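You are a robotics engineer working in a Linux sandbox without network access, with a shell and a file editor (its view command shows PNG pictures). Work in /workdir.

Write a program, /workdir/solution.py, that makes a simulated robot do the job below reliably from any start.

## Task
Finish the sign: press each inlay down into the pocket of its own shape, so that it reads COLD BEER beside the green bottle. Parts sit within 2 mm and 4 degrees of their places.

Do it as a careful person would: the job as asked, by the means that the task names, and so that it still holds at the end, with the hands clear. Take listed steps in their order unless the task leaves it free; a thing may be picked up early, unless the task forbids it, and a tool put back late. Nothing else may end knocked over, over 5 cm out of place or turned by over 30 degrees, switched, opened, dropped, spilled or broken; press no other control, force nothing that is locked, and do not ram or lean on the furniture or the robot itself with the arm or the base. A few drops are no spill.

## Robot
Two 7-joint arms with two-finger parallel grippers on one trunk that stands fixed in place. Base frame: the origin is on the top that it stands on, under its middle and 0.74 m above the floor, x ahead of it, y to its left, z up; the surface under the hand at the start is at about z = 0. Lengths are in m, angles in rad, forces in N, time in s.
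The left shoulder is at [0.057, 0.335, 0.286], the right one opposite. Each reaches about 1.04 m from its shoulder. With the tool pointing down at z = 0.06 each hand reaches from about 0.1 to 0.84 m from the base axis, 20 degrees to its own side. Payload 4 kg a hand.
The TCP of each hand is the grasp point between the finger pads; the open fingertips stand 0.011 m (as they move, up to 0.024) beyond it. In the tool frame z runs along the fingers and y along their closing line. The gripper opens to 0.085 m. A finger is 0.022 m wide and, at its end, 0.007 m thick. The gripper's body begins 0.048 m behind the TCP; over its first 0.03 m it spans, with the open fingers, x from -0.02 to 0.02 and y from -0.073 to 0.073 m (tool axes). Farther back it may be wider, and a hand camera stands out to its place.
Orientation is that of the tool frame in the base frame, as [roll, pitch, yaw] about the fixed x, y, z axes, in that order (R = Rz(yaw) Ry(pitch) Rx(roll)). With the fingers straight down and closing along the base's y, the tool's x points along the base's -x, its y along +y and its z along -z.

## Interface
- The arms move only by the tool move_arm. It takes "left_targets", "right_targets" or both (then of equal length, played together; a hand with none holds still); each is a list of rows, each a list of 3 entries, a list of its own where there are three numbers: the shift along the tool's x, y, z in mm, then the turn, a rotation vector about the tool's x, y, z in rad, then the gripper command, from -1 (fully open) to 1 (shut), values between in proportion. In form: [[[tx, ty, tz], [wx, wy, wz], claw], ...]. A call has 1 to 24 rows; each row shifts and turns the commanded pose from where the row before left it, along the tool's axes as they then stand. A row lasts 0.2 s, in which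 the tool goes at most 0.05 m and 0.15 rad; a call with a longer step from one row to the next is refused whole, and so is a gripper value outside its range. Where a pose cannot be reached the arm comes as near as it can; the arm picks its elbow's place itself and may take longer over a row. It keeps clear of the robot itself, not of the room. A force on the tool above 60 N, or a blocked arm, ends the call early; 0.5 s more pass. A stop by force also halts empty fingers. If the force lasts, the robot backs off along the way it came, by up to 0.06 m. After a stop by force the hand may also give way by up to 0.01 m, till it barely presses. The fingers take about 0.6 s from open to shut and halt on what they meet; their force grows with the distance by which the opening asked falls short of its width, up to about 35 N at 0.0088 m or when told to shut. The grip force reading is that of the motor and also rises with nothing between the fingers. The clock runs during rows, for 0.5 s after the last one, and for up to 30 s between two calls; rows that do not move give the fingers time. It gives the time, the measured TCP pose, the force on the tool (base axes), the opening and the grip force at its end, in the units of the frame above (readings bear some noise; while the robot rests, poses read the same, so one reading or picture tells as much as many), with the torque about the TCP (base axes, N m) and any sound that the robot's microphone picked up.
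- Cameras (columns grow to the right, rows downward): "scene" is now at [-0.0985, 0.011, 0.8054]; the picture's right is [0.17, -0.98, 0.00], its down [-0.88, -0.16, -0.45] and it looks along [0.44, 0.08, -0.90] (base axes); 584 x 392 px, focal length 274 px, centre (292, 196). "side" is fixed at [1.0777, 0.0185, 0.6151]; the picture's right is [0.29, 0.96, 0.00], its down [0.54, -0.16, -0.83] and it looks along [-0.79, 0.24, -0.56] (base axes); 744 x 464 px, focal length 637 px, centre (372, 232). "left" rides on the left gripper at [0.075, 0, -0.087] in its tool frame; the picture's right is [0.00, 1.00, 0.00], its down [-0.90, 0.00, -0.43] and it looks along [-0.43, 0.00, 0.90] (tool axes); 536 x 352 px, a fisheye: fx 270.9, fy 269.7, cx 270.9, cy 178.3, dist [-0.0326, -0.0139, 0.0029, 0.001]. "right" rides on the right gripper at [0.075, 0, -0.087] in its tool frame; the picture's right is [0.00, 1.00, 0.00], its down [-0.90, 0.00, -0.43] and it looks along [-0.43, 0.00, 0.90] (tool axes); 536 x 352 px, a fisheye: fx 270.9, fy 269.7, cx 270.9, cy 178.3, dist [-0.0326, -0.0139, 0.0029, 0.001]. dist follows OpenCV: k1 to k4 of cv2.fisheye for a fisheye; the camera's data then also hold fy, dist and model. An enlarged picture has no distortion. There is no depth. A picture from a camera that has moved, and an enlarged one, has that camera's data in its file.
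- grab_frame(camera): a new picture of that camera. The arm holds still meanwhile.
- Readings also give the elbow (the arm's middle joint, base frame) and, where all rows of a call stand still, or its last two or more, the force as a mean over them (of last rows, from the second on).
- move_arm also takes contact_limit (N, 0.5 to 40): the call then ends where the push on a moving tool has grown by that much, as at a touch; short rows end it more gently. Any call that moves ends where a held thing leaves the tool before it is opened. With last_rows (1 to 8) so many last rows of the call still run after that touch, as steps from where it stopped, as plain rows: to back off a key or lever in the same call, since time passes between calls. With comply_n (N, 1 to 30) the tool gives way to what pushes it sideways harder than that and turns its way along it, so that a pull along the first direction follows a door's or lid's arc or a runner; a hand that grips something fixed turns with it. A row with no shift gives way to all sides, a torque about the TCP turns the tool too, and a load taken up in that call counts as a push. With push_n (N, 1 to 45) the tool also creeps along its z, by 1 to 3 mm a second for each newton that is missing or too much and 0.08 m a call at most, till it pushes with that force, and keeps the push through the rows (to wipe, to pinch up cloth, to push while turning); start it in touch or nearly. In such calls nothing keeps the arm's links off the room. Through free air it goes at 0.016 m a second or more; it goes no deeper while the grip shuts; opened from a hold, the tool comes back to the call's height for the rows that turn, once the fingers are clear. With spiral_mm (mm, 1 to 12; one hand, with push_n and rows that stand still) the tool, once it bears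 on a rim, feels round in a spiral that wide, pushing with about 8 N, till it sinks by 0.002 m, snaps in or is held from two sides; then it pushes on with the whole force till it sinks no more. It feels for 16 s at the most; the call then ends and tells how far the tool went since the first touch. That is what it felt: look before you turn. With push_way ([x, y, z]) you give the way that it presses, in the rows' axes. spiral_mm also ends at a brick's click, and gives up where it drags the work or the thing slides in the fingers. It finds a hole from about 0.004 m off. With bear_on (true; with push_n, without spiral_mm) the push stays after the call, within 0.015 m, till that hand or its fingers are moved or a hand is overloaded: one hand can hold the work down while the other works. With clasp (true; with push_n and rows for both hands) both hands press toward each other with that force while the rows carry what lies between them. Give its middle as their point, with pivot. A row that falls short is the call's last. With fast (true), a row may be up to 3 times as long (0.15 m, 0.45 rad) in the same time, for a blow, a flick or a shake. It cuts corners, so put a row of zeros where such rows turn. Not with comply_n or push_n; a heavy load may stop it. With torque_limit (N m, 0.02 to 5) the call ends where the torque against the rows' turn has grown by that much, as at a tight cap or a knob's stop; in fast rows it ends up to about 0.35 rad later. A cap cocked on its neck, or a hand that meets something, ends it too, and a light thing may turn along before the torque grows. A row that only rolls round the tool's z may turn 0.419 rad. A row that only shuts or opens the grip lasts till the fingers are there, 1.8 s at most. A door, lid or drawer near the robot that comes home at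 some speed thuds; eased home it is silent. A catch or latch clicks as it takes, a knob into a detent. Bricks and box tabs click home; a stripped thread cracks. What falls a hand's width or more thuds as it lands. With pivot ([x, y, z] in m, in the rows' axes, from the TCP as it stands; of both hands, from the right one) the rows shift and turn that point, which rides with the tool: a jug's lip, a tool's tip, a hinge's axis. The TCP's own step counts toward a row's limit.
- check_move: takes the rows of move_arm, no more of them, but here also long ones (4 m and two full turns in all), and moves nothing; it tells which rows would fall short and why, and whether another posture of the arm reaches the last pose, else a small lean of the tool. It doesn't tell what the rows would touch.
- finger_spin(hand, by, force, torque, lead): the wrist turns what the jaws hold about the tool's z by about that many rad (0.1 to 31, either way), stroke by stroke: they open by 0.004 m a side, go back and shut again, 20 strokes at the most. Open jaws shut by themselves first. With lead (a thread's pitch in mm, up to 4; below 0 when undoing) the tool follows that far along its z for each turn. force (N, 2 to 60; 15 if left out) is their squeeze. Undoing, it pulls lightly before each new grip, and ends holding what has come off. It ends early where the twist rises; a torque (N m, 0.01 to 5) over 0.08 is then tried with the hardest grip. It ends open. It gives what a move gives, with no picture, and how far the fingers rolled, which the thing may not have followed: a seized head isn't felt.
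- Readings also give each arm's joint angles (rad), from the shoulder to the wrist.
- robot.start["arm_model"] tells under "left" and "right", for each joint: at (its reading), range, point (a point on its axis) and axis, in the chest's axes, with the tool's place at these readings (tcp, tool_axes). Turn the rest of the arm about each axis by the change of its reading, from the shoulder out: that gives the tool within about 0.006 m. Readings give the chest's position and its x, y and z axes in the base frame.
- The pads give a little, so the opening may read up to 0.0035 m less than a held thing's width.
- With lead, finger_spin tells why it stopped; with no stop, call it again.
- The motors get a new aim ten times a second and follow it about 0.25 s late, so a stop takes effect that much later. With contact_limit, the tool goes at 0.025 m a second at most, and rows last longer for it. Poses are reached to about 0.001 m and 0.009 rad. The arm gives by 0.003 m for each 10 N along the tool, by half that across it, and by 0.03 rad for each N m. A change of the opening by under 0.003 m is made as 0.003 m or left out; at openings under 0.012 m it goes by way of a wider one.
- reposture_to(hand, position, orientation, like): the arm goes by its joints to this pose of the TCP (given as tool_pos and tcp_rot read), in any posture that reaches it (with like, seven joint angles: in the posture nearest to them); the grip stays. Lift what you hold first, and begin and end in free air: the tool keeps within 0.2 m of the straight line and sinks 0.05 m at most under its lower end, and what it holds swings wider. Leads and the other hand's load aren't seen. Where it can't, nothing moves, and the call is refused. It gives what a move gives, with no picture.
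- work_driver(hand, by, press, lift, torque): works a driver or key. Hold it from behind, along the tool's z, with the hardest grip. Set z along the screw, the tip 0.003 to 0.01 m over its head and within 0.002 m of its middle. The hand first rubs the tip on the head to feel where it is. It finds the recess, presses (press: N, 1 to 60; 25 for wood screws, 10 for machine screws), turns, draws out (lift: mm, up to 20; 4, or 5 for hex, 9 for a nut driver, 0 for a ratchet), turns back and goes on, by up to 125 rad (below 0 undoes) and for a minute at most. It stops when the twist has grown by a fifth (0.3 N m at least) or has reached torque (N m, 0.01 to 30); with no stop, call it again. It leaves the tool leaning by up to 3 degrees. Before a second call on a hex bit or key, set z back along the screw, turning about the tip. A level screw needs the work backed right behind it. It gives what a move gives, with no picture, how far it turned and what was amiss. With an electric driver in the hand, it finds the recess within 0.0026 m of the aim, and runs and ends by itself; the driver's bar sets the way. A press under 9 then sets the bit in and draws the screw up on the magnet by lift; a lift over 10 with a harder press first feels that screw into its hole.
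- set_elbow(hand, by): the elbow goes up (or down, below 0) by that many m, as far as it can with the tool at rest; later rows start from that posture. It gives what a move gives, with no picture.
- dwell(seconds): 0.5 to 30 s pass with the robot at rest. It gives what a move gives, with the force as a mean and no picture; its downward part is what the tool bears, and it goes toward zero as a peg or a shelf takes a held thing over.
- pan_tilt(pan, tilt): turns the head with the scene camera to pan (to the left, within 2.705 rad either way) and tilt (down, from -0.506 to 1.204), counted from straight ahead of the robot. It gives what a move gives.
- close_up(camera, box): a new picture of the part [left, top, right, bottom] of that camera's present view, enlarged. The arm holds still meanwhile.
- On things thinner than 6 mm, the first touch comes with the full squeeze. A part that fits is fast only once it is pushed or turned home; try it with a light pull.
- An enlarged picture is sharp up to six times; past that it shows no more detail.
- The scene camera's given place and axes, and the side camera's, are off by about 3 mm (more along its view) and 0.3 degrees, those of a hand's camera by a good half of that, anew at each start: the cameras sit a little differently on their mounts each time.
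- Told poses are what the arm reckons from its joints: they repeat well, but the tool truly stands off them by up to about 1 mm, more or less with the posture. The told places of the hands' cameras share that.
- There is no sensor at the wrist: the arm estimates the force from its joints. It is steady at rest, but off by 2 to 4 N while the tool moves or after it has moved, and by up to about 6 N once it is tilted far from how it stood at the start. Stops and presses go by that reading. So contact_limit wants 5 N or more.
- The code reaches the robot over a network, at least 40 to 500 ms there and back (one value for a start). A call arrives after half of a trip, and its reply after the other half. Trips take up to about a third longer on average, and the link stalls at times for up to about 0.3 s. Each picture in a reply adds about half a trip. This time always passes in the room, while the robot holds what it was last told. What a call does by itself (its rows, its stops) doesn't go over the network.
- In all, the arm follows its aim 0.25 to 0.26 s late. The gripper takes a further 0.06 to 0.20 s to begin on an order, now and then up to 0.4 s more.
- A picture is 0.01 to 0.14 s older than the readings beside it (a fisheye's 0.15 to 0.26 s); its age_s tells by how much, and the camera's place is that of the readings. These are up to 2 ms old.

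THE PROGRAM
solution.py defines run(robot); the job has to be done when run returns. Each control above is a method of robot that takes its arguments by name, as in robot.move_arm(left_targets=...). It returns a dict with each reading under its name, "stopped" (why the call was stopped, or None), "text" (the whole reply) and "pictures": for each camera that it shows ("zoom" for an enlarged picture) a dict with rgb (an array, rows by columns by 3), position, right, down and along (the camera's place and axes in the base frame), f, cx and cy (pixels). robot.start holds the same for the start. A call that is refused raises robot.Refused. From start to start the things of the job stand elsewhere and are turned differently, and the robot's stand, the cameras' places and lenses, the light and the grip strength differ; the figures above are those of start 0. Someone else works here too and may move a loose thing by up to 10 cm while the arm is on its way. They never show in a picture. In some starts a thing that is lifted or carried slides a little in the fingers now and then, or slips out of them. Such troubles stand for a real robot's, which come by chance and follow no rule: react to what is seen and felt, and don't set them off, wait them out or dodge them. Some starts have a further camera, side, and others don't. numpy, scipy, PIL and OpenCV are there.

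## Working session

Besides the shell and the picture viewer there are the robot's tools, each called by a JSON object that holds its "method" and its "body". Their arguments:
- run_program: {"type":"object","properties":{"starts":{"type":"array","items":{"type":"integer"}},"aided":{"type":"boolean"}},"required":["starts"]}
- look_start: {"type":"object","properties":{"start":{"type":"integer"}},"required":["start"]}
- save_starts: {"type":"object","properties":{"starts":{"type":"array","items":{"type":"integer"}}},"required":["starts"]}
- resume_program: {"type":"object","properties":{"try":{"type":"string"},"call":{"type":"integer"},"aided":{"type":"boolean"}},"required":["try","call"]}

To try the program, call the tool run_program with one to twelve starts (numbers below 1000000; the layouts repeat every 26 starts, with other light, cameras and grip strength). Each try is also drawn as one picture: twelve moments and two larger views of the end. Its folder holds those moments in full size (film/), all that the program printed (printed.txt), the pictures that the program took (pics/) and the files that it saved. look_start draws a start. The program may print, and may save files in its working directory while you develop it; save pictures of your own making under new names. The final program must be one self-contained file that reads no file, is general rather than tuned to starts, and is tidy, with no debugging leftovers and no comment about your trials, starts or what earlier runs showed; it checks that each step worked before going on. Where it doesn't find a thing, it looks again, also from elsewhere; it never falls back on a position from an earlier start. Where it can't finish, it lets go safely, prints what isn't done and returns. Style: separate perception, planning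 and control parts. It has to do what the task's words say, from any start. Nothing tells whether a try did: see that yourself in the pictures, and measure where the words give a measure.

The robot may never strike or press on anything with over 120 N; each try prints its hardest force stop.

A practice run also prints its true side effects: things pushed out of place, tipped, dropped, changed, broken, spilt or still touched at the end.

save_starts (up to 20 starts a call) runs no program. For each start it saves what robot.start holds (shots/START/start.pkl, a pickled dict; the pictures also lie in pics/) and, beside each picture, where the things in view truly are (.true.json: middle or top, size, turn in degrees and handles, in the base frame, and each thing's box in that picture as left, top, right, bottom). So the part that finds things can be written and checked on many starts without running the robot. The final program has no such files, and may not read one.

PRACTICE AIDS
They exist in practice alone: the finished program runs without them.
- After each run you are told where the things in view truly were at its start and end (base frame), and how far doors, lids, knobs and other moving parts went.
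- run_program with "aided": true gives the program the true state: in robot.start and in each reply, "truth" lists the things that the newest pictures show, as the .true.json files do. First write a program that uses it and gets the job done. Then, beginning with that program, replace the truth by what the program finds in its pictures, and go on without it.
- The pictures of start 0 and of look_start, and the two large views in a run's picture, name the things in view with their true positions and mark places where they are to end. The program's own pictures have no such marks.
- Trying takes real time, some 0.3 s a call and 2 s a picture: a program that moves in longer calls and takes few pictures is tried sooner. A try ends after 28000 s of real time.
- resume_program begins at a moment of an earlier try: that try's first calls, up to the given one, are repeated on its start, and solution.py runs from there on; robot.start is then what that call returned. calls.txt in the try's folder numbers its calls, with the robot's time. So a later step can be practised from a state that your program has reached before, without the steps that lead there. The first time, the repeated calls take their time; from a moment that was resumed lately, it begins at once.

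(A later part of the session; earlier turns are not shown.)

{"method": "run_program", "body": {"starts": [0,2,3,4,5,6]}}

```text
start 0: the program ran to its end; ended at 429 s after 245 calls; force stops 0; side effects: none; picture: runs/010_start0/film.png
truly, at the start (base frame, m): letter-c inlay middle [0.441, 0.232, 0.009], turned 100.0 degrees; letter-o inlay middle [0.13, -0.121, 0.009], turned -149.0 degrees; letter-l inlay middle [0.52, 0.311, 0.009], turned 1.0 degrees; letter-d inlay middle [0.471, -0.124, 0.009], turned -55.0 degrees; letter-b inlay middle [0.443, 0.314, 0.009], turned -107.0 degrees; letter-e inlay middle [0.451, 0.065, 0.009], turned -164.0 degrees; letter-e inlay middle [0.434, 0.15, 0.009], turned 101.0 degrees; letter-r inlay middle [0.319, -0.094, 0.009], turned -93.0 degrees; bottle-shaped inlay middle [0.259, 0.317, 0.009], turned -91.0 degrees; sign board middle [0.285, 0.13, 0.009], turned 90.0 degrees
truly, at the end (base frame, m): letter-c inlay middle [0.249, 0.025, 0.021], turned 90.0 degrees; letter-o inlay middle [0.249, 0.077, 0.021], turned -90.0 degrees; letter-l inlay middle [0.25, 0.13, 0.021], turned 90.0 degrees; letter-d inlay middle [0.25, 0.182, 0.021], turned 90.0 degrees; letter-b inlay middle [0.321, 0.025, 0.021], turned 90.0 degrees; letter-e inlay middle [0.321, 0.129, 0.021], turned 90.0 degrees; letter-e inlay middle [0.321, 0.077, 0.021], turned 90.0 degrees; letter-r inlay middle [0.321, 0.181, 0.021], turned 90.0 degrees; bottle-shaped inlay middle [0.286, 0.236, 0.021], turned 90.0 degrees; handle hoop middle [0.185, -0.448, 0.041], turned 0.0 degrees
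  5.6] held [  2.    0.4   0.5   1.7 -63.3  -0.8]
   press 10 [-0.1  0.4 12.4  4.1  2.4  5.6] F [-1.9, 0.0, 0.8] gap 0.0479
   press 20 [-0.4  0.3 12.   0.1 -0.6  5.8] F [-0.6, -0.4, 2.0] gap 0.0479
   fit C [-0.4  0.6 -0.  -2.3 -1.1  5.3] sup 0.99 #52
PLAN t=321 left ('L', 0, 3.141592653589793) cost 0.0 at [521. 311.  18.] room 11.5 q [0.278, 0.646, -0.993, 2.136, 0.815, 0.719, -0.237]
   fit L [-0.  -0.  -0.1  0.9  3.  -0.6] sup 0.95 #54
   fit L [  1.9   0.7   1.   -0.7 -32.5  -0.9] sup 0.76 #55
   pocket L [ 0.5  1.5  0.1  0.   0.  -1.4] sup 0.97 #56
   fit L [  0.   -0.    0.6  -0.9 -12.9  -1.4] sup 0.68 #57
   lined [-0.  -0.  20.3 -0.1 -1.4 -1.6] held [ 0.9 -0.7 -1.2 -1.6 40.4  2.3]
   press 10 [-0.8 -0.5 11.8 -3.3 -5.4 -1.5] F [-0.6, 0.3, -0.1] gap 0.0479
   press 20 [-0.8 -0.5 11.6 -3.3 -5.4 -1.5] F [-0.9, -0.3, 2.2] gap 0.0479
   fit L [ -0.2  -0.3   0.6 -10.7 -46.2  -1.5] sup 0.93 #58
PLAN t=353 right ('bottle', 0, 0) cost 0.0 at [259. 317.  18.] room 11.5 q [0.822, 0.499, 1.431, 1.817, -0.517, 1.285, -0.969]
   fit bottle [ 0.   0.  -0.   0.4  3.2 -0. ] sup 0.97 #60
   fit bottle [ 0.  -0.7 -2.3 20.4  0.1  2.2] sup 0.94 #61
   pocket bottle [-0.1 -0.6 -0.5  0.7 -0.9 -0.6] sup 0.99 #62
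   fit bottle [ 0.1  0.2  0.2 -1.2 -0.5  1. ] sup 0.94 #63
   lined [-0.2  0.5 20.6 -5.5  2.1 -5.2] held [  0.7  -0.1   3.3   0.4 -23.2  -3.2]
   press 10 [ 0.3  0.5 11.9  3.5  1.1 -3.2] F [0.5, -1.2, 1.4] gap 0.034
   press 20 [ 0.4  0.1 11.9  3.5  1.1 -3.2] F [0.3, -1.0, 0.9] gap 0.034
   fit bottle [ 0.2  0.3 -0.2  3.5 -7.1 -2.1] sup 0.99 #64
PLAN t=392 right ('D', 0, 3.141592653589793) cost 0.0 at [ 472. -124.   18.] room 11.5 q [1.475, 0.944, 0.625, 1.157, -0.513, 1.178, -0.874]
   fit D [-0.1 -0.1 -0.2  6.5  2.2 -2.9] sup 0.99 #66
   fit D [ 0.  -0.3 -1.4 -0.3 20.6  0.6] sup 0.74 #67
   pocket D [-0.1 -0.4 -0.1 -0.2 -0.2 -0.3] sup 0.98 #68
   fit D [-0.1  0.5 -0.1  0.4 -0.3  0.8] sup 0.75 #69
   lined [-0.   0.1 21.  -6.3 -8.4 -2.2] held [  0.5  -0.1   1.4   0.  -22.4  -1.3]
   press 10 [-0.2 -0.2 12.3 -3.3 -6.4 -2.1] F [-0.5, -0.5, 1.8] gap 0.0479
   press 20 [ 0.1 -0.2 12.  -3.3 -6.4 -2.1] F [-0.9, -0.7, 1.9] gap 0.0479
   fit D [ 0.1 -0.1 -0.2 -2.3  6.9  0.5] sup 0.95 #70
   found [('E', 328, 78, 19, 90), ('E', 328, 130, 19, 90), ('B', 329, 25, 19, 90), ('R', 328, 184, 19, 90), ('D', 256, 184, 19, 90), ('bottle', 293, 240, 19, 90), ('O', 256, 78, 19, 90), ('C', 255, 25, 19, 90), ('L', 256, 131, 18, 89)]
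All inlays are in their pockets.
clock 429.1 cpu 20

start 2: the program ran to its end; ended at 516 s after 289 calls; force stops 0; side effects: none; picture: runs/010_start2/film.png
truly, at the start (base frame, m): letter-c inlay middle [0.443, 0.191, 0.009], turned -107.0 degrees; letter-o inlay middle [0.262, -0.132, 0.009], turned 15.0 degrees; letter-l inlay middle [0.466, 0.3, 0.009], turned -110.0 degrees; letter-d inlay middle [0.427, 0.033, 0.009], turned -167.0 degrees; letter-b inlay middle [0.337, 0.327, 0.009], turned 160.0 degrees; letter-e inlay middle [0.504, 0.056, 0.009], turned 11.0 degrees; letter-e inlay middle [0.424, 0.116, 0.009], turned 117.0 degrees; letter-r inlay middle [0.425, -0.06, 0.009], turned -59.0 degrees; bottle-shaped inlay middle [0.156, 0.283, 0.009], turned 164.0 degrees; sign board middle [0.285, 0.13, 0.009], turned 90.0 degrees
truly, at the end (base frame, m): letter-c inlay middle [0.25, 0.025, 0.021], turned 90.0 degrees; letter-o inlay middle [0.249, 0.078, 0.021], turned 90.0 degrees; letter-l inlay middle [0.25, 0.129, 0.021], turned 90.0 degrees; letter-d inlay middle [0.25, 0.182, 0.021], turned 90.0 degrees; letter-b inlay middle [0.321, 0.025, 0.021], turned 90.0 degrees; letter-e inlay middle [0.322, 0.077, 0.021], turned 90.0 degrees; letter-e inlay middle [0.321, 0.129, 0.021], turned 90.0 degrees; letter-r inlay middle [0.322, 0.182, 0.021], turned 90.0 degrees; bottle-shaped inlay middle [0.286, 0.236, 0.021], turned 90.0 degrees; handle hoop middle [0.185, -0.448, 0.041], turned 0.0 degrees
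ght hand would fall short: row 7, 9 (row 7: the arm would meet the other arm; short by 0.005 m and 0.017 rad; another posture of the arm reaches the last pose)
   no route right
   check: right hand would fall short: row 7, 8, 9 (row 7: the arm would meet the robot's body; short by 0.005 m and 0.035 rad; another posture of the arm reaches the last pose)
   no route right
   check: right hand would fall short: row 6, 7, 8, 9, 10 (row 6: the arm would meet the robot's body; short by 0.005 m and 0.017 rad; another posture of the arm reaches the last pose)
   no route right
   check: right hand would fall short: row 7, 8, 9, 10 (row 7: the arm would meet the robot's body; short by 0.027 m and 0.052 rad; another posture of the arm reaches the last pose)
   no route right
   check: right hand would fall short: row 7, 8, 9, 10 (row 7: the arm would meet the robot's body; short by 0.009 m and 0.017 rad; another posture of the arm reaches the last pose)
   no route right
   check: right hand would fall short: row 9 (row 9: the arm would meet the other arm; short by 0.007 m and 0.0 rad; another posture of the arm reaches the last pose)
   no route right
   check: right hand would fall short: row 7, 8, 9, 10 (row 7: the arm would meet the robot's body; short by 0.019 m and 0.087 rad; another posture of the arm reaches the last pose)
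   no route right
   check: right hand would fall short: row 7, 8, 9, 10 (row 7: the arm would meet the robot's body; short by 0.016 m and 0.035 rad; another posture of the arm reaches the last pose)
   no route right
PLAN t=479 right ('bottle', 2, 0) cost 5.4 at [155. 284.  18.] room 11.5 q [1.405, 0.768, 0.342, 1.457, -0.293, 0.965, 0.586]
   fit bottle [-0.  -0.   0.   2.3 -6.2 -0.1] sup 1.00 #74
   fit bottle [ 0.  -0.2  0.4  6.7 -0.7 -2.8] sup 1.00 #75
   pocket bottle [-0.3 -0.3 -0.4 -0.1  0.5 -1.1] sup 0.97 #76
   fit bottle [ 0.1  0.6  0.2 -5.6 -1.1 -0.5] sup 0.99 #77
   lined [-0.1 -0.1 20.  -0.8  4.8  2.3] held [ 0.  -0.3 -1.5  0.8 -3.1  3.7]
   press 10 [ 0.1  0.1 12.3  1.2  4.9  2.3] F [-0.9, 0.6, 0.2] gap 0.0137
   press 20 [ 0.4  0.1 12.4 -3.7  2.9 -0.1] F [-0.7, 1.3, 0.4] gap 0.0137
   fit bottle [-0.  -0.  -0.   1.2 -6.8  2. ] sup 1.00 #78
   found [('E', 328, 78, 19, 89), ('E', 328, 130, 19, 90), ('R', 329, 184, 19, 90), ('bottle', 294, 236, 18, 91), ('D', 255, 185, 19, 90), ('B', 328, 25, 19, 90), ('O', 255, 79, 19, 90), ('C', 255, 26, 19, 89), ('L', 256, 131, 19, 90)]
All inlays are in their pockets.
clock 515.4 cpu 32

start 3: the program ran to its end; ended at 376 s after 228 calls; force stops 0; side effects: none; picture: runs/010_start3/film.png
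truly, at the start (base frame, m): letter-c inlay middle [0.5, 0.126, 0.009], turned -158.0 degrees; letter-o inlay middle [0.149, 0.011, 0.009], turned -99.0 degrees; letter-l inlay middle [0.426, 0.295, 0.009], turned 15.0 degrees; letter-d inlay middle [0.464, -0.138, 0.009], turned -6.0 degrees; letter-b inlay middle [0.355, 0.324, 0.009], turned -120.0 degrees; letter-e inlay middle [0.44, -0.03, 0.009], turned -55.0 degrees; letter-e inlay middle [0.422, 0.111, 0.009], turned -156.0 degrees; letter-r inlay middle [0.357, -0.149, 0.009], turned -161.0 degrees; bottle-shaped inlay middle [0.06, 0.212, 0.009], turned -122.0 degrees; sign board middle [0.285, 0.13, 0.009], turned 90.0 degrees
truly, at the end (base frame, m): letter-c inlay middle [0.25, 0.025, 0.021], turned 90.0 degrees; letter-o inlay middle [0.249, 0.078, 0.021], turned -90.0 degrees; letter-l inlay middle [0.249, 0.13, 0.021], turned 90.0 degrees; letter-d inlay middle [0.249, 0.181, 0.021], turned 90.0 degrees; letter-b inlay middle [0.322, 0.026, 0.021], turned 90.0 degrees; letter-e inlay middle [0.321, 0.078, 0.021], turned 90.0 degrees; letter-e inlay middle [0.321, 0.13, 0.021], turned 90.0 degrees; letter-r inlay middle [0.321, 0.182, 0.021], turned 90.0 degrees; bottle-shaped inlay middle [0.285, 0.236, 0.021], turned 90.0 degrees; handle hoop middle [0.185, -0.448, 0.041], turned 0.0 degrees
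he last pose)
   no route right
PLAN t=292 left ('D', 0, 0) cost 1.2 at [ 436. -200.   18.] room 11.5 q [-1.484, 0.248, -0.229, 1.775, 0.059, 1.129, 0.583]
   fit D [ 0.   0.  -0.  -0.1 -0.6  0.2] sup 1.00 #52
   fit D [  1.2   0.7   0.5  -0.  -17.7   0.6] sup 0.95 #53
   pocket D [-1.1  0.8 -0.4  0.4  1.5 -1.8] sup 0.97 #54
   fit D [-0.5  0.5  0.3 -0.3  9.5 -0.2] sup 0.86 #55
   lined [-0.1  0.2 19.9  2.8  4.3  1.5] held [-0.3  1.2 -0.7  0.3 -4.2 -0.4]
   press 10 [-0.7  0.1 12.2  0.8  1.3  1.2] F [-0.3, 0.3, 0.5] gap 0.048
   press 20 [-0.8 -0.2 10.  -1.3  1.3  0.9] F [-0.5, -0.2, 1.5] gap 0.048
   fit D [-0.8 -0.4  0.2 -2.6 -8.9  2.8] sup 1.00 #56
   check: right hand would fall short: row 7, 8, 9, 10, 11, 12, 13, 14, 15, 16, 17 (row 7: the arm would meet the other arm; short by 0.054 m and 0.192 rad; another posture of the arm reaches the last pose)
   no route right
   check: right hand would fall short: row 10, 11, 12, 13, 14, 15, 16, 17 (row 10: the arm would meet the robot's body; short by 0.029 m and 0.471 rad; another posture of the arm reaches the last pose)
   no route right
   check: right hand would fall short: row 7, 8, 9, 10, 11, 12, 13, 14, 15, 16, 17 (row 7: the arm would meet the other arm; short by 0.09 m and 0.314 rad; another posture of the arm reaches the last pose)
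   no route right
   check: right hand would fall short: row 10, 11, 12, 13, 14, 15, 16, 17 (row 10: the arm would meet the other arm; short by 0.032 m and 0.314 rad; another posture of the arm reaches the last pose)
   no route right
PLAN t=333 right ('bottle', 0, 3.141592653589793) cost 1.2 at [ 64. 210.  18.] room 11.5 q [0.649, 0.346, 1.073, 1.806, -0.325, 1.189, -0.175]
   fit bottle [-0.   0.  -0.1 -2.5 -3.8 -0.1] sup 0.95 #58
   fit bottle [ 0.4 -0.1  0.  -8.4 -0.3  3. ] sup 0.94 #59
   pocket bottle [-0.4 -0.   0.  -0.1  1.2  0.9] sup 0.97 #60
   fit bottle [-0.3  0.1  0.1 -1.7 -0.1 -0.3] sup 0.93 #61
   lined [-0.8 -0.4 20.5 -3.  -0.  -1.8] held [-0.   0.1 -0.6 -0.8 -8.2 -2.6]
   press 10 [ 0.   0.  11.3 -5.  -1.  -2.8] F [1.4, 0.0, 2.0] gap 0.0339
   press 20 [-0.1 -0.   9.3 -1.  -3.2 -3.5] F [1.4, -0.5, 2.0] gap 0.0339
   fit bottle [ 0.1  0.1 -1.  -8.2 -8.9  0.9] sup 0.99 #62
   found [('E', 328, 132, 19, 91), ('E', 329, 81, 18, 90), ('B', 329, 28, 19, 90), ('bottle', 291, 239, 19, 90), ('R', 327, 185, 19, 91), ('D', 256, 184, 19, 90), ('O', 256, 80, 18, 90), ('C', 257, 28, 18, 90), ('L', 256, 132, 18, 91)]
All inlays are in their pockets.
clock 375.7 cpu 19

start 4: the program ran to its end; ended at 316 s after 209 calls; force stops 0; side effects: none; picture: runs/010_start4/film.png
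truly, at the start (base frame, m): letter-c inlay middle [0.515, 0.211, 0.009], turned -28.0 degrees; letter-o inlay middle [0.153, -0.047, 0.009], turned -78.0 degrees; letter-l inlay middle [0.473, 0.335, 0.009], turned 153.0 degrees; letter-d inlay middle [0.384, -0.172, 0.009], turned -41.0 degrees; letter-b inlay middle [0.377, 0.346, 0.009], turned 91.0 degrees; letter-e inlay middle [0.421, 0.038, 0.009], turned 109.0 degrees; letter-e inlay middle [0.407, 0.16, 0.009], turned 13.0 degrees; letter-r inlay middle [0.338, -0.072, 0.009], turned 29.0 degrees; bottle-shaped inlay middle [0.249, 0.343, 0.009], turned -43.0 degrees; sign board middle [0.285, 0.13, 0.009], turned 90.0 degrees
truly, at the end (base frame, m): letter-c inlay middle [0.249, 0.026, 0.021], turned 91.0 degrees; letter-o inlay middle [0.249, 0.077, 0.021], turned -90.0 degrees; letter-l inlay middle [0.249, 0.13, 0.021], turned 90.0 degrees; letter-d inlay middle [0.249, 0.182, 0.021], turned 90.0 degrees; letter-b inlay middle [0.321, 0.026, 0.021], turned 90.0 degrees; letter-e inlay middle [0.321, 0.13, 0.021], turned 90.0 degrees; letter-e inlay middle [0.321, 0.077, 0.021], turned 90.0 degrees; letter-r inlay middle [0.321, 0.182, 0.021], turned 90.0 degrees; bottle-shaped inlay middle [0.285, 0.236, 0.021], turned 90.0 degrees; handle hoop middle [0.185, -0.448, 0.041], turned 0.0 degrees
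.7 -3.8  0.3  0.8] held [ -0.2   0.4  -0.1   2.1 -12.1  -3.9]
   press 10 [-0.1 -0.1 12.5 -3.8  0.3  0.8] F [-1.2, -1.3, 2.1] gap 0.048
   press 20 [-0.3  0.1 11.3 -3.8  0.3  0.8] F [-1.5, -1.2, -0.1] gap 0.048
   fit L [-0.3 -0.2  0.1  5.3 -8.4  4. ] sup 1.00 #40
PLAN t=214 left ('C', 0, 3.141592653589793) cost 0.0 at [514. 210.  18.] room 11.5 q [0.199, 0.464, -0.824, 2.311, 0.627, 0.583, 0.072]
   fit C [-0.2 -0.1 -0.4  8.   4.9 -3. ] sup 0.83 #42
   fit C [ 2.3  0.2  1.  -1.9  1.6 -1.5] sup 0.86 #43
   pocket C [ 0.5  0.1 -0.3 -0.9  0.  -1.3] sup 0.99 #44
   fit C [-0.   0.3 -0.2  0.1  9.7 -0.1] sup 0.79 #45
   lined [-0.1 -0.1 20.5  4.7 -1.6  6.7] held [  2.3  -0.5  -0.3  -1.7 -15.4   1.6]
   press 10 [ 0.3  0.1 12.6  2.7  1.4  8.7] F [-1.5, -1.4, 2.4] gap 0.048
   press 20 [ 0.   0.1 12.1 -1.3  6.3  7.7] F [-1.4, -1.3, 1.3] gap 0.048
   fit C [ 0.  -0.6 -0.  -4.   0.3  9.7] sup 0.99 #46
PLAN t=250 right ('D', 0, 3.141592653589793) cost 0.0 at [ 382. -172.   18.] room 11.5 q [0.82, 0.494, 1.422, 1.819, -0.51, 1.279, -0.97]
   fit D [-0.  -0.  -0.1 -0.1  1.8 -0. ] sup 0.98 #48
   fit D [-0.4 -0.1  0.9 -1.9  5.  -2.9] sup 0.85 #49
   pocket D [-0.2  0.3 -0.1 -0.1 -0.1 -0.2] sup 1.00 #50
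   fit D [ 0.  -0.2 -0.2  0.2  7.7 -0.2] sup 0.80 #51
   lined [-0.2 -0.2 20.5  2.  -5.2 -3. ] held [ -0.6   0.3  -1.1  -1.7 -15.7   3.1]
   press 10 [ 0.4  0.  12.4  2.  -3.2 -3. ] F [-1.4, 1.3, 3.0] gap 0.048
   press 20 [ 0.6 -0.3 12.  -2.2 -3.2 -3. ] F [-1.0, 1.7, 3.0] gap 0.048
   fit D [ 0.7 -0.3  0.   2.4  1.  -5.2] sup 0.99 #52
PLAN t=280 right ('bottle', 0, 3.141592653589793) cost 0.0 at [250. 342.  18.] room 11.5 q [1.367, 0.754, 0.271, 1.477, -0.241, 0.925, 0.545]
   fit bottle [-0.   0.  -0.  -1.5 -3.1 -0. ] sup 0.99 #54
   fit bottle [-0.4 -0.7 -0.3 -2.   0.1 -2.7] sup 0.97 #55
   pocket bottle [-0.1  0.1 -0.2  0.5  0.2 -1. ] sup 0.97 #56
   fit bottle [-0.2  0.5  0.3 -4.6  0.3 -0.9] sup 0.98 #57
   lined [-0.  -0.2 19.6 -0.1 -1.4 -2.4] held [ 0.1 -0.6  0.6  0.4 -4.6  3.6]
   press 10 [ 0.1 -0.2 11.8 -2.1 -1.4 -1.4] F [-2.3, 0.2, 1.7] gap 0.034
   press 20 [ 0.2 -0.4 11.8 -2.1 -1.4 -2.4] F [-0.8, -0.4, 1.2] gap 0.034
   fit bottle [ 0.  -0.8  0.1 11.7 -3.8 -1.2] sup 0.99 #58
   found [('E', 327, 131, 19, 91), ('E', 327, 78, 19, 90), ('B', 326, 26, 19, 90), ('R', 328, 184, 19, 90), ('D', 255, 185, 19, 89), ('bottle', 293, 236, 18, 90), ('O', 254, 79, 19, 90), ('C', 254, 26, 19, 90), ('L', 255, 131, 19, 90)]
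All inlays are in their pockets.
clock 316.2 cpu 15

start 5: the program ran to its end; ended at 407 s after 205 calls; force stops 0; side effects: none; picture: runs/010_start5/film.png
truly, at the start (base frame, m): letter-c inlay middle [0.502, 0.231, 0.009], turned -65.0 degrees; letter-o inlay middle [0.207, -0.138, 0.009], turned -15.0 degrees; letter-l inlay middle [0.498, 0.318, 0.009], turned 41.0 degrees; letter-d inlay middle [0.424, -0.032, 0.009], turned 35.0 degrees; letter-b inlay middle [0.412, 0.276, 0.009], turned -158.0 degrees; letter-e inlay middle [0.415, 0.119, 0.009], turned 132.0 degrees; letter-e inlay middle [0.43, 0.196, 0.009], turned -31.0 degrees; letter-r inlay middle [0.336, -0.062, 0.009], turned -159.0 degrees; bottle-shaped inlay middle [0.115, 0.213, 0.009], turned -108.0 degrees; sign board middle [0.285, 0.13, 0.009], turned 90.0 degrees
truly, at the end (base frame, m): letter-c inlay middle [0.248, 0.026, 0.021], turned 90.0 degrees; letter-o inlay middle [0.248, 0.077, 0.021], turned -90.0 degrees; letter-l inlay middle [0.249, 0.129, 0.021], turned 90.0 degrees; letter-d inlay middle [0.248, 0.182, 0.021], turned 90.0 degrees; letter-b inlay middle [0.32, 0.025, 0.021], turned 90.0 degrees; letter-e inlay middle [0.32, 0.078, 0.021], turned 91.0 degrees; letter-e inlay middle [0.321, 0.129, 0.021], turned 90.0 degrees; letter-r inlay middle [0.32, 0.182, 0.021], turned 90.0 degrees; bottle-shaped inlay middle [0.285, 0.236, 0.021], turned 90.0 degrees; handle hoop middle [0.185, -0.448, 0.041], turned 0.0 degrees
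ight hand would fall short: row 10, 11, 12, 13, 14, 15, 16, 17 (row 10: the arm would meet the other arm; short by 0.025 m and 0.384 rad; another posture of the arm reaches the last pose)
   no route right
PLAN t=281 right ('bottle', 0, 3.141592653589793) cost 0.0 at [115. 212.  18.] room 11.5 q [0.817, 0.531, 1.459, 1.81, -0.548, 1.309, -0.934]
   fit bottle [-0.  -0.1  0.1  4.6 -1.7 -0. ] sup 0.99 #42
   fit bottle [ 0.1  0.1 -0.  -3.8 -1.3  3.7] sup 0.96 #43
   pocket bottle [ 0.6 -0.3  0.1 -0.3 -1.3  0.3] sup 0.98 #44
   fit bottle [ 0.2  0.3 -0.1  1.2 -1.5  0.2] sup 0.99 #45
   lined [ 0.2  0.5 20.5  1.7  0.   2.5] held [ 0.9  0.3  0.1 -2.8 -7.5 -3.9]
   press 10 [-0.1  0.1 11.5 -2.2  2.   2.5] F [-1.1, 0.1, 1.8] gap 0.0339
   press 20 [ 0.2  0.  11.5 -2.2  2.1  0.3] F [-0.3, -0.1, 1.5] gap 0.0339
   fit bottle [ 0.1 -0.4 -0.1  7.9 -4.6  2. ] sup 0.99 #46
PLAN t=322 right ('D', 0, 3.141592653589793) cost 0.0 at [424. -32.  18.] room 11.5 q [1.059, 0.922, -0.255, 1.117, 0.22, 1.133, 1.831]
   fit D [-0.   0.  -0.1 -5.5  3.8  2.5] sup 0.99 #48
   fit D [ 0.4 -0.7  0.5 -3.1  5.9 -2.2] sup 0.74 #49
   pocket D [ 0.5 -0.6  0.1 -0.2 -0.1 -0. ] sup 0.98 #50
   fit D [-0.3 -0.1 -0.2 -1.  -2.2 -0.9] sup 0.76 #51
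   lined [-0.7  0.4 19.6 -2.2 -1.2  1.4] held [ 0.4  0.7  0.4 -4.  -5.7  3.1]
   press 10 [-0.3 -0.1 11.9 -2.2  0.8  1.4] F [-0.2, 0.5, 2.7] gap 0.048
   press 20 [-0.2 -0.1 11.8 -4.2 -1.2  1.4] F [0.1, 0.2, 2.2] gap 0.048
   fit D [-0.1  0.3 -0.1 -5.   0.7  4.6] sup 0.96 #52
PLAN t=357 right ('R', 1, 0) cost 1.5 at [336. -62.  18.] room 11.5 q [1.278, 0.749, 0.115, 1.461, -0.101, 0.932, 0.445]
   fit R [ 0.  -0.   0.  -0.6  0.4  0. ] sup 1.00 #54
   fit R [-0.7 -0.8  0.2  4.4 -0.7  5.2] sup 0.96 #55
   pocket R [-0.3 -0.5  0.6  0.5 -0.7 -2. ] sup 0.96 #56
   fit R [ 0.1  0.3 -0.3 -0.5 -0.3  1.9] sup 1.00 #57
   lined [-0.  -0.1 19.5 -3.6  3.4  1.2] held [ 0.5  0.6 -0.3  0.9 -3.9 -7. ]
   press 10 [ 0.  -0.2 15.4 -3.6  5.4  1.2] F [-0.6, 0.3, 0.9] gap 0.0381
   !! 395.6 ['the right tool went since the first touch: [-0.0007, 0.0011, -0.0001]']
   press 20 [ 1.2  0.6  8.7 -1.6  5.4 -0.8] F [-0.5, -1.5, 0.1] gap 0.0381
   fit R [ 0.3  0.4 -0.5 -0.3  1.5  1.3] sup 1.00 #58
   found [('E', 327, 130, 19, 90), ('E', 327, 78, 19, 91), ('B', 326, 25, 19, 90), ('R', 326, 184, 19, 90), ('bottle', 290, 239, 19, 90), ('D', 254, 184, 19, 90), ('O', 254, 78, 19, 90), ('C', 254, 26, 19, 90), ('L', 254, 130, 18, 90)]
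All inlays are in their pockets.
clock 406.6 cpu 15

start 6: the program ran to its end; ended at 452 s after 219 calls; force stops 0; side effects: none; picture: runs/010_start6/film.png
truly, at the start (base frame, m): letter-c inlay middle [0.472, 0.215, 0.009], turned -58.0 degrees; letter-o inlay middle [0.113, -0.041, 0.009], turned 38.0 degrees; letter-l inlay middle [0.477, 0.324, 0.009], turned -123.0 degrees; letter-d inlay middle [0.45, -0.037, 0.009], turned -58.0 degrees; letter-b inlay middle [0.37, 0.342, 0.009], turned 46.0 degrees; letter-e inlay middle [0.419, 0.041, 0.009], turned -170.0 degrees; letter-e inlay middle [0.452, 0.111, 0.009], turned 104.0 degrees; letter-r inlay middle [0.26, -0.058, 0.009], turned 89.0 degrees; bottle-shaped inlay middle [0.191, 0.349, 0.009], turned 85.0 degrees; sign board middle [0.285, 0.13, 0.009], turned 90.0 degrees
truly, at the end (base frame, m): letter-c inlay middle [0.249, 0.025, 0.021], turned 90.0 degrees; letter-o inlay middle [0.249, 0.077, 0.021], turned 90.0 degrees; letter-l inlay middle [0.249, 0.129, 0.021], turned 90.0 degrees; letter-d inlay middle [0.249, 0.182, 0.021], turned 90.0 degrees; letter-b inlay middle [0.321, 0.026, 0.021], turned 90.0 degrees; letter-e inlay middle [0.322, 0.078, 0.021], turned 90.0 degrees; letter-e inlay middle [0.321, 0.129, 0.021], turned 90.0 degrees; letter-r inlay middle [0.321, 0.182, 0.021], turned 90.0 degrees; bottle-shaped inlay middle [0.286, 0.236, 0.021], turned 90.0 degrees; handle hoop middle [0.185, -0.448, 0.041], turned 0.0 degrees
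41592653589793) cost 0.0 at [450. -36.  18.] room 11.5 q [0.819, 0.518, 1.447, 1.813, -0.538, 1.299, -0.935]
   fit D [-0.   0.  -0.  -0.7  0.8  0.2] sup 0.99 #45
   fit D [ 0.3  0.1  0.2 -0.6  6.  -0.2] sup 0.72 #46
   pocket D [-0.1  0.4 -0.1 -0.  -0.1  2.5] sup 1.00 #47
   fit D [-0.  -0.2 -0.2 -0.1  4.7 -0. ] sup 0.75 #48
   lined [ 0.6  0.2 20.5  0.9 -6.2  6.9] held [  1.3   0.1  -0.2  -0.7 -10.7   0.2]
   press 10 [ 0.3  0.1 16.   0.9 -6.2  6.9] F [-0.8, -1.0, 0.7] gap 0.0481
   !! 360.5 ['the right tool went since the first touch: [0.0008, 0.0001, -0.0038]']
   press 20 [ 0.4 -0.8  9.   3.9  5.8  3.9] F [-1.3, 0.5, 1.0] gap 0.0481
   fit D [-0.2 -0.5 -0.2 -2.4 -2.2  6. ] sup 1.00 #49
PLAN t=367 right ('bottle', 0, 0) cost 0.0 at [191. 348.  18.] room 11.5 q [1.398, 0.77, 0.333, 1.464, -0.291, 0.953, 0.595]
   fit bottle [-0.   0.  -0.   0.5 -6.   0.1] sup 0.97 #51
   fit bottle [ 0.6 -0.   0.4  7.6 -0.1 -2.8] sup 0.96 #52
   pocket bottle [-0.2 -0.1 -0.4  0.1 -0.2  2.8] sup 0.97 #53
   fit bottle [-0.4 -0.   0.2 -1.3  0.3  0.4] sup 0.95 #54
   lined [-0.4 -0.7 19.6  1.2  6.  -7.9] held [ 0.1 -0.2  0.4 -0.3 -9.3  2.4]
   press 10 [-0.2 -0.6 11.8  1.2 -0.1 -5.8] F [-1.1, -0.2, 0.1] gap 0.034
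   press 20 [-0.1 -0.7 11.8  0.2  0.  -5.8] F [-1.8, -0.9, -0.3] gap 0.034
   fit bottle [-0.3 -0.3 -0.2  6.9 -4.4 -3.5] sup 0.99 #55
   found [('E', 328, 79, 19, 90), ('E', 327, 130, 19, 91), ('bottle', 292, 239, 19, 90), ('B', 328, 26, 19, 90), ('R', 327, 184, 19, 90), ('D', 255, 184, 19, 90), ('O', 114, -41, 18, 38), ('C', 255, 26, 19, 90), ('L', 255, 131, 19, 90)]
PLAN t=408 left ('O', 0, 0) cost 0.0 at [114. -40.  18.] room 11.5 q [-0.918, 0.236, 0.482, 1.798, -0.12, 1.131, 0.885]
   fit O [ 0.1  0.  -0.1 -2.5 -3.1 -1.7] sup 1.00 #58
   fit O [-0.5 -0.2  0.3  0.6 -7.9 -0.8] sup 0.97 #59
   pocket O [-1.1 -0.5 -0.  -0.2  0.  -0.7] sup 1.00 #60
   fit O [-0.   0.1  0.1  1.  -2.5 -1.5] sup 0.95 #61
   lined [ 0.1 -0.1 20.3 -1.8  0.5  1.6] held [  1.1  -0.1  -0.7  -1.6 -14.5   2.3]
   press 10 [-0.1  0.5 11.9 -1.8 -0.5  1.6] F [1.5, -0.4, 2.4] gap 0.0481
   press 20 [-0.1  0.6 11.8 -1.8 -0.5  1.6] F [1.4, -1.0, 2.1] gap 0.0481
   fit O [-0.3  0.4 -0.2 -3.4 -6.  -2.1] sup 0.99 #62
   found [('E', 328, 79, 19, 90), ('E', 327, 130, 19, 91), ('bottle', 292, 239, 19, 90), ('B', 328, 26, 19, 90), ('R', 327, 184, 19, 90), ('D', 255, 184, 19, 90), ('O', 254, 79, 19, 90), ('C', 255, 26, 19, 90), ('L', 255, 131, 19, 90)]
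All inlays are in their pockets.
clock 450.8 cpu 22
```

```bash
cd /workdir; cat > dev/sum.sh <<'EOF'
#!/bin/bash
# usage: sum.sh RUNPREFIX
for d in runs/$1_start*; do echo "== $d  noroute $(grep -c 'no route' $d/printed.txt)"; grep -vE "^   (check|no route|lined|press|found \[\()|^mount|sup (1.00|0.9|0.8|0.7)|^PLAN" $d/printed.txt | cut -c1-230; grep PLAN $d/printed.txt | awk '{printf "%s:%s%s%s ", substr($3,1,1), $4,$5,$8}' | tr -d "('," ; echo; done
EOF
chmod +x dev/sum.sh; dev/sum.sh 010; cat runs/010_*/printed.txt | grep "   check" | sed 's/.*(row [0-9]*: //; s/;.*//' | sort | uniq -c
```

```text
== runs/010_start0  noroute 0
   !! 184.6 ['the left tool went since the first touch: [-0.0017, 0.0006, 0.0004]', 'stopped in row 4 (left hand): it sank and bears again, or is held from two sides; the commanded pose is now the measured one']
   !! 211.5 ['the left tool went since the first touch: [0.0003, 0.0001, 0.0]']
   !! 243.3 ['the left tool went since the first touch: [0.0003, -0.0013, 0.0]']
   !! 248.5 ['stopped in row 5 (left hand): the held thing left the tool; the commanded pose is now the measured one']
the left arm did not arrive (stopped in row 5 (left hand): the held thing left the tool; the commanded pose is now the measured one)
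the O does not go into its pocket
   fit L [  0.   -0.    0.6  -0.9 -12.9  -1.4] sup 0.68 #57
All inlays are in their pockets.
clock 429.1 cpu 20
l:E00.0 l:E00.0 l:B00.0 l:R00.0 l:O00.0 l:O00.0 l:C00.0 l:L00.0 r:bottle00.0 r:D00.0 
== runs/010_start2  noroute 19
   !! 143.4 ['the left tool went since the first touch: [-0.0026, 0.0006, -0.0058]', 'stopped in row 4 (left hand): it sank and bears again, or is held from two sides; the commanded pose is now the measured one']
the O does not sit in its pocket
   pocket O None sup 0.31 #27
the pocket for the O can't be made out
the pocket for the R can't be made out
the C is not in the fingers
   !! 427.5 ['the left tool went since the first touch: [0.0013, -0.0002, 0.0]']
All inlays are in their pockets.
clock 515.4 cpu 32
l:E00.0 l:E00.0 l:O00.0 l:O00.0 r:O00.0 r:R00.0 l:R00.0 l:C00.0 l:L00.0 l:C00.0 l:B00.0 r:D00.0 r:bottle25.4 
== runs/010_start3  noroute 10
   found []
the D is not where it was seen
All inlays are in their pockets.
clock 375.7 cpu 19
l:E00.0 l:E00.0 l:B00.0 l:R00.0 l:C00.0 l:L00.0 l:O00.0 r:D00.0 l:O00.0 l:D01.2 r:bottle01.2 
== runs/010_start4  noroute 0
All inlays are in their pockets.
clock 316.2 cpu 15
l:E00.0 l:E00.0 l:R00.0 l:B00.0 l:O00.0 l:L00.0 l:C00.0 r:D00.0 r:bottle00.0 
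== runs/010_start5  noroute 1
   !! 93.3 ['the left tool went since the first touch: [-0.0008, 0.0008, 0.0001]']
   !! 244.1 ['the left tool went since the first touch: [-0.0005, 0.0004, -0.0001]']
   !! 395.6 ['the right tool went since the first touch: [-0.0007, 0.0011, -0.0001]']
All inlays are in their pockets.
clock 406.6 cpu 15
l:E00.0 l:E00.0 l:B00.0 l:O00.0 l:C00.0 l:L00.0 r:bottle00.0 r:D00.0 r:R11.5 
== runs/010_start6  noroute 0
the E is not in the fingers
   !! 360.5 ['the right tool went since the first touch: [0.0008, 0.0001, -0.0038]']
All inlays are in their pockets.
clock 450.8 cpu 22
l:E00.0 l:E00.0 l:E00.0 l:R00.0 l:B00.0 l:C00.0 l:L00.0 r:D00.0 r:bottle00.0 l:O00.0 
      9 the arm would meet the other arm
     21 the arm would meet the robot's body
```

View /workdir/runs/010_start2/film.png

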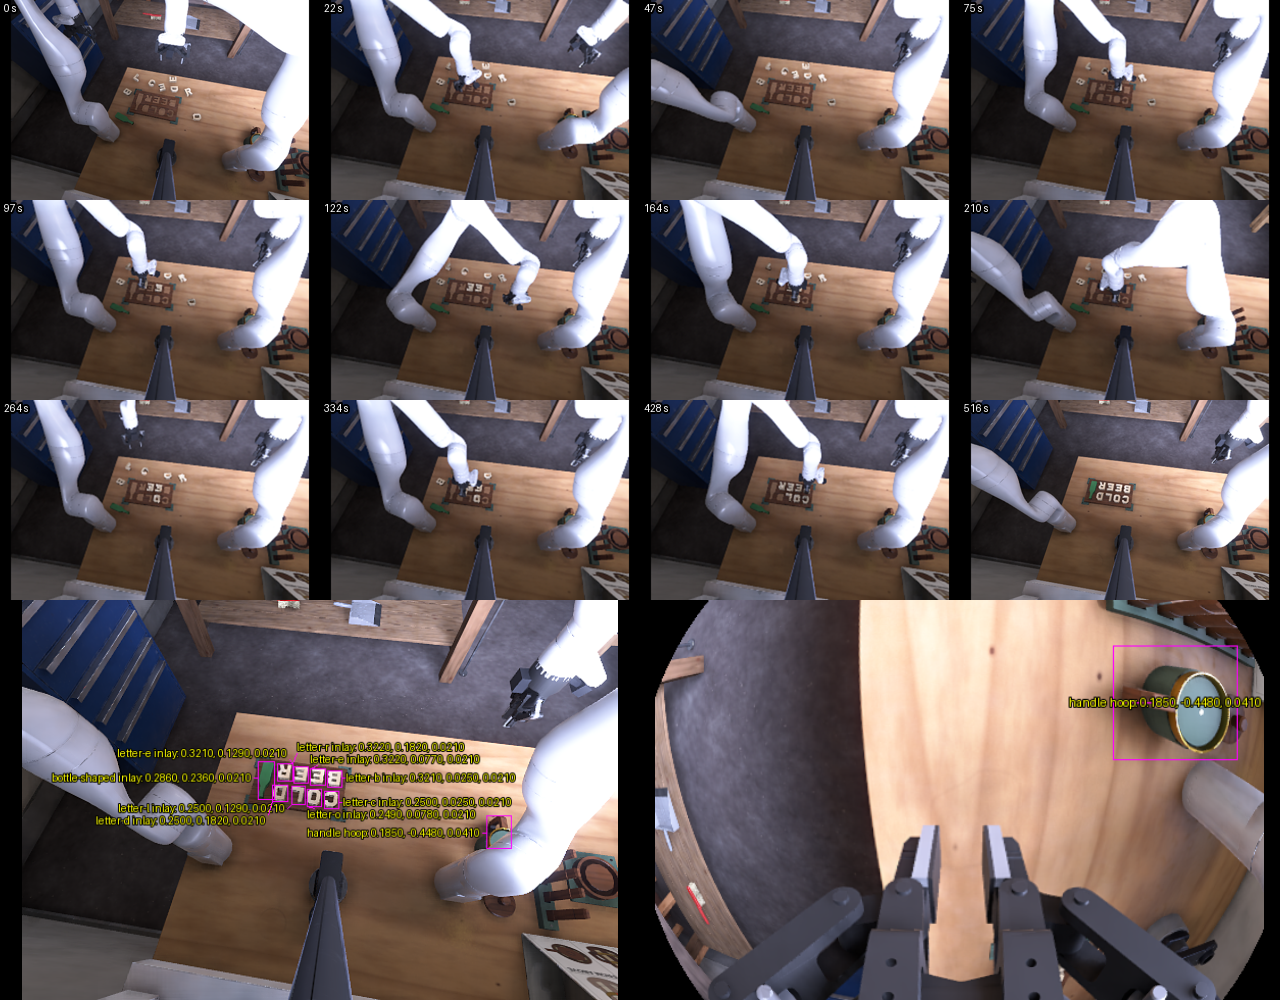

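```bash
cd /workdir; grep -v "check\|no route" runs/010_start0/printed.txt | sed -n '/PLAN.*O.,/,/PLAN.*C.,/p' | cut -c1-200; echo; grep -v "check\|no route" runs/010_start2/printed.txt | sed -n '/PLAN.*O.,/,/PLAN.*B.,/p' | cut -c1-260
```

```text
PLAN t=158 left ('O', 0, 0) cost 0.0 at [ 131. -122.   18.] room 11.5 q [-0.291, 0.679, -1.157, 2.243, 0.897, 0.82, 0.091]
   fit O [ 0.   0.  -0.  -0.9  0.  -0.4] sup 1.00 #30
   fit O [  0.2   0.5   5.4  -0.1 -16.6   0.3] sup 0.91 #31
   pocket O [-0.   1.1 -0.  -0.2  0.   0.4] sup 1.00 #32
   fit O [ 0.5 -0.1  0.  -0.6 -1.6 -0.2] sup 0.98 #33
   lined [-0.1  0.1 19.5 -1.1  0.8 -2.4] held [ -0.1   0.4  -4.9   0.7 -15.2  -0.1]
   press 10 [ 0.1 -0.3 14.4 -1.1  0.8 -2.4] F [-1.4, -0.3, 2.3] gap 0.0479
   !! 184.6 ['the left tool went since the first touch: [-0.0017, 0.0006, 0.0004]', 'stopped in row 4 (left hand): it sank and bears again, or is held from two sides; the commanded pose is now the mea
   press 20 [ 0.5  1.  14.  -2.1 -6.2 -2.4] F [1.3, -0.6, 3.3] gap 0.0479
   fit O [-0.6 -0.2 -0.2  0.4  0.5 -0.8] sup 0.97 #34
   pocket O [ 0.4  0.6 -0.2 -0.1 -0.  -0.8] sup 1.00 #35
   fit O [ 0.3  0.2  0.5 -1.2 -0.   0.5] sup 0.97 #36
   lined [-0.1  0.1 20.6 -4.8 -0.8  1.2] held [  0.2   0.5  -5.1   1.4 -14.8   0.2]
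   press 10 [-0.1 -0.3 14.7 -4.8 -0.8  1.2] F [-0.8, -0.1, 0.9] gap 0.0479
   !! 211.5 ['the left tool went since the first touch: [0.0003, 0.0001, 0.0]']
   press 20 [ 0.3  0.4 14.7 -0.5 -7.8 14.2] F [-0.7, 0.4, 1.8] gap 0.0479
   fit O [ 0.1  0.  -0.1 -0.6 -0.2  0.5] sup 0.95 #37
   pocket O [ 0.5  0.   0.3 -0.1  0.  -0.7] sup 1.00 #38
   fit O [-0.2 -0.2 -0.2  0.2  0.8 -0.8] sup 0.98 #39
   lined [ 0.7  0.2 20.4  0.2 -2.3 -2.5] held [  0.3   0.3  -4.9   1.8 -14.2   0.5]
   press 10 [ 0.5 -0.  14.1  0.2 -2.3 -4.5] F [-0.3, -0.5, 2.3] gap 0.0479
   !! 243.3 ['the left tool went since the first touch: [0.0003, -0.0013, 0.0]']
   press 20 [ -0.7  -0.9  13.8  -0.8 -11.3   0.5] F [-1.2, 0.4, 2.3] gap 0.0479
   !! 248.5 ['stopped in row 5 (left hand): the held thing left the tool; the commanded pose is now the measured one']
the left arm did not arrive (stopped in row 5 (left hand): the held thing left the tool; the commanded pose is now the measured one)
the O does not go into its pocket
   found [('E', 328, 78, 19, 90), ('E', 328, 131, 19, 91), ('R', 328, 184, 19, 90), ('B', 329, 25, 19, 90), ('bottle', 259, 317, 18, -91), ('D', 472, -124, 18, -56), ('O', 244, 32, 19, 76), ('C', 442,
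PLAN t=258 left ('O', 0, 3.141592653589793) cost 0.0 at [237.  31.  36.] room 11.5 q [-1.936, 0.332, -0.833, 1.766, 0.264, 1.155, 0.698]
   fit O [ 0.   0.  -0.1  0.5  7.2  0.1] sup 0.99 #42
   fit O [-0.5  0.2  0.6  0.   5.2  0.9] sup 0.78 #43
   pocket O [ 0.7  1.2  0.2  0.2  0.  -0.3] sup 1.00 #44
   fit O [-0.1  0.5 -0.4  0.1 -2.   0.9] sup 0.83 #45
   lined [-0.1 -0.1 20.2 -1.7  3.1  3.4] held [-0.3 -0.7  0.1  0.1 -1.1 -1.8]
   press 10 [-0.3 -0.  11.9 -0.5  3.1  3.4] F [0.9, 1.0, 3.1] gap 0.0479
   press 20 [-0.6 -0.3 11.8 -1.7  3.1  3.4] F [0.8, 0.6, 2.2] gap 0.0479
   fit O [-0.5 -0.1 -0.2 -0.5 -0.5  1.4] sup 1.00 #46
PLAN t=290 left ('C', 0, 0) cost 0.0 at [442. 233.  18.] room 11.5 q [0.775, 0.387, -0.176, 2.224, 0.113, 0.541, -2.611]

PLAN t=115 left ('O', 0, 0) cost 0.0 at [ 262. -133.   18.] room 11.5 q [0.11, 0.52, -0.737, 2.164, 0.578, 0.654, 0.307]
   fit O [ 0.   0.  -0.  -4.3 -1.1 -2. ] sup 1.00 #18
   fit O [-1.2  0.2  0.2  1.4 -2.1 -2.2] sup 0.95 #19
   pocket O [-2.7 -1.7 -0.2  0.1  0.  -0.5] sup 0.80 #20
   fit O [ 0.1 -0.1  0.1  0.7 -4.1 -2. ] sup 0.97 #21
   lined [ 0.2  0.1 20.4 -1.6 -4.3 -0.2] held [ 1.1  0.1 -0.5 -2.1 -6.3  4.2]
   press 10 [-0.9 -0.2 17.8 -8.6 -2.4 -0.2] F [3.1, -1.2, 1.3] gap 0.0484
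   !! 143.4 ['the left tool went since the first touch: [-0.0026, 0.0006, -0.0058]', 'stopped in row 4 (left hand): it sank and bears again, or is held from two sides; the commanded pose is now the measured one']
   press 20 [-0.5  2.9 11.8  7.6 -4.3  7.7] F [1.1, -0.5, 0.7] gap 0.048
   fit O [-0.7  2.8  0.2 -3.4 -1.8  0.7] sup 0.99 #22
the O does not sit in its pocket
   found [('E', 328, 78, 19, 89), ('E', 327, 130, 19, 91), ('bottle', 155, 284, 19, 164), ('B', 338, 328, 18, 160), ('D', 428, 32, 18, -168), ('R', 426, -62, 18, -59), ('O', 253, 78, 19, 90), ('C', 444, 190, 18, -107), ('L', 467, 300, 18, -109)]
PLAN t=155 left ('O', 0, 3.141592653589793) cost 0.0 at [246.  77.  36.] room 11.5 q [-1.311, 0.23, -0.005, 1.785, 0.0, 1.129, 0.641]
   fit O [-0.1 -0.  -0.2 -0.2  3.5  0. ] sup 1.00 #25
   fit O [ 0.5  0.4  0.6 -2.7  0.3 -1.7] sup 0.77 #26
   pocket O None sup 0.31 #27
the pocket for the O can't be made out
   found [('E', 327, 78, 19, 89), ('E', 327, 130, 19, 90), ('bottle', 155, 284, 19, 164), ('B', 338, 328, 18, 160), ('D', 428, 32, 18, -168), ('R', 426, -62, 18, -59), ('O', 253, 79, 19, 89), ('C', 444, 190, 18, -107), ('L', 467, 300, 18, -109)]
PLAN t=188 right ('O', 0, 3.141592653589793) cost 0.0 at [246.  77.  36.] room 11.5 q [0.803, 0.504, 1.414, 1.806, -0.52, 1.293, -0.955]
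   fit O [-0.1  0.  -0.1 -2.1  1.4  0.9] sup 1.00 #30
   fit O [ 0.1 -0.1  0.2 -2.   2.2 -1.8] sup 0.80 #31
   pocket O [-0.5  0.5 -0.5  0.1 -0.3  0.1] sup 0.96 #32
   fit O [-0.4  0.   0.  -0.6 -1.6 -0.1] sup 0.84 #33
   lined [ 0.1  0.  20.  -3.   2.9  1.9] held [-1.2  0.   0.5 -2.5 -0.6  1.9]
   press 10 [-0.5  0.  12.7  5.  -1.1  1.9] F [-1.2, 1.1, 1.6] gap 0.048
   press 20 [-0.3 -0.1 12.6  3.  -2.1  1.9] F [-1.5, 0.1, 0.8] gap 0.048
   fit O [-0.3 -0.1  0.5 -2.3  0.7  2.9] sup 1.00 #34
PLAN t=221 right ('R', 0, 3.141592653589793) cost 0.0 at [426. -62.  18.] room 11.5 q [1.328, 0.597, 0.293, 1.801, -0.243, 0.778, 0.663]
   fit R [ 0.   0.   0.  -0.7 -0.8  0.4] sup 1.00 #36
   fit R [-0.4  0.1 -0.  -2.5 -2.8 -1.1] sup 0.97 #37
   pocket R None sup 0.86 #38
the pocket for the R can't be made out
   found [('E', 327, 78, 19, 89), ('E', 327, 130, 19, 90), ('bottle', 155, 284, 19, 164), ('D', 428, 32, 18, -168), ('B', 338, 328, 18, 160), ('O', 254, 79, 19, 89), ('R', 426, -62, 18, -59), ('C', 444, 190, 18, -107), ('L', 467, 300, 18, -109)]
PLAN t=254 left ('R', 0, 3.141592653589793) cost 0.0 at [426. -62.  18.] room 11.5 q [-0.754, 0.257, 0.7, 1.805, -0.183, 1.147, -2.133]
   fit R [ 0.   0.   0.  -0.2 -0.4  0.1] sup 1.00 #41
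   fit R [-2.4  0.2  0.6  1.1 -3.6  1.3] sup 0.95 #42
   pocket R [-2.2  0.6  0.5 -0.3 -0.4 -0.5] sup 0.92 #43
   fit R [ 0.  -0.1 -0.   0.1  2.4 -0.8] sup 0.94 #44
   lined [ 0.5 -0.1 20.6  3.1 -2.8  2.9] held [-2.9 -0.1 -0.4  1.2 -3.7 -0.5]
   press 10 [ 0.5 -0.1 11.7 -0.1  1.2  2.9] F [1.4, 0.6, 2.4] gap 0.048
   press 20 [ 0.5 -0.2 11.6 -0.1  1.2  2.9] F [1.6, 0.6, 1.0] gap 0.048
   fit R [ 0.2 -0.4 -0.4 -0.9  1.9  2.1] sup 1.00 #45
PLAN t=297 left ('C', 0, 0) cost 0.0 at [444. 190.  18.] room 11.5 q [0.646, 0.351, 0.166, 2.283, -0.106, 0.515, -1.967]
   fit C [ 0.1 -0.  -0.2  5.4 -4.5  3.2] sup 0.89 #47
the C is not in the fingers
   found [('E', 327, 78, 19, 90), ('E', 327, 130, 19, 90), ('bottle', 155, 284, 19, 164), ('R', 328, 184, 19, 90), ('B', 338, 328, 18, 160), ('D', 428, 32, 18, -168), ('O', 254, 79, 19, 89), ('C', 433, 260, 18, -106), ('L', 467, 300, 18, -109)]
PLAN t=312 left ('L', 0, 0) cost 0.0 at [467. 300.  18.] room 11.5 q [-0.738, 0.262, 0.719, 1.805, -0.19, 1.147, -1.401]
   fit L [ 0.1  0.  -0.1 -5.4 -1.5 -1.6] sup 1.00 #50
   fit L [ -3.1   0.5   0.7  -1.1 -17.3   1.6] sup 0.93 #51
   pocket L [-2.8  0.8 -0.1  0.2  1.2  1.4] sup 0.97 #52
   fit L [-0.5  0.  -0.2  0.3  3.5 -0. ] sup 0.97 #53
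   lined [ 0.2 -0.1 20.5 -4.5 -5.   1.6] held [ 3.4  0.5  0.3  0.7 -8.9 -1.6]
   press 10 [ 0.1  0.1 11.5 -4.5 -5.  -0.4] F [0.7, 0.9, 0.7] gap 0.048
   press 20 [-0.5 -0.2 11.1 -4.5 -3.   0.6] F [1.4, 0.9, 0.9] gap 0.048
   fit L [-0.4 -0.4  0.2  6.  -9.1  2.3] sup 1.00 #54
PLAN t=350 left ('C', 0, 3.141592653589793) cost 0.0 at [434. 260.  18.] room 11.5 q [0.274, 0.426, -0.716, 2.316, 0.543, 0.553, 0.157]
   fit C [-0.  -0.  -0.   1.9  0.9 -1. ] sup 0.99 #56
   fit C [-2.9  0.   0.6  0.1 -3.   1.1] sup 0.79 #57
   pocket C [-2.4  0.5 -0.3 -0.1 -0.1  1.1] sup 0.95 #58
   fit C [-0.1 -0.   0.1  0.1  1.5  1.2] sup 0.83 #59
   lined [ 0.5 -0.6 19.8  4.   7.6 -5.9] held [-3.1 -0.  -0.6  0.2 -0.5 -2.4]
   press 10 [ 0.3 -0.5 12.6  4.   5.6 -4.9] F [0.0, -1.3, 2.1] gap 0.048
   press 20 [-0.  -0.5 12.4  4.   5.6 -5.9] F [1.2, 0.0, 1.1] gap 0.048
   fit C [-0.1 -0.4  0.1 -3.3  2.7 -3.9] sup 1.00 #60
PLAN t=386 left ('B', 0, 0) cost 0.0 at [338. 328.  18.] room 7.5 q [1.206, 0.445, 0.267, 2.114, -0.211, 0.606, -2.353]
```

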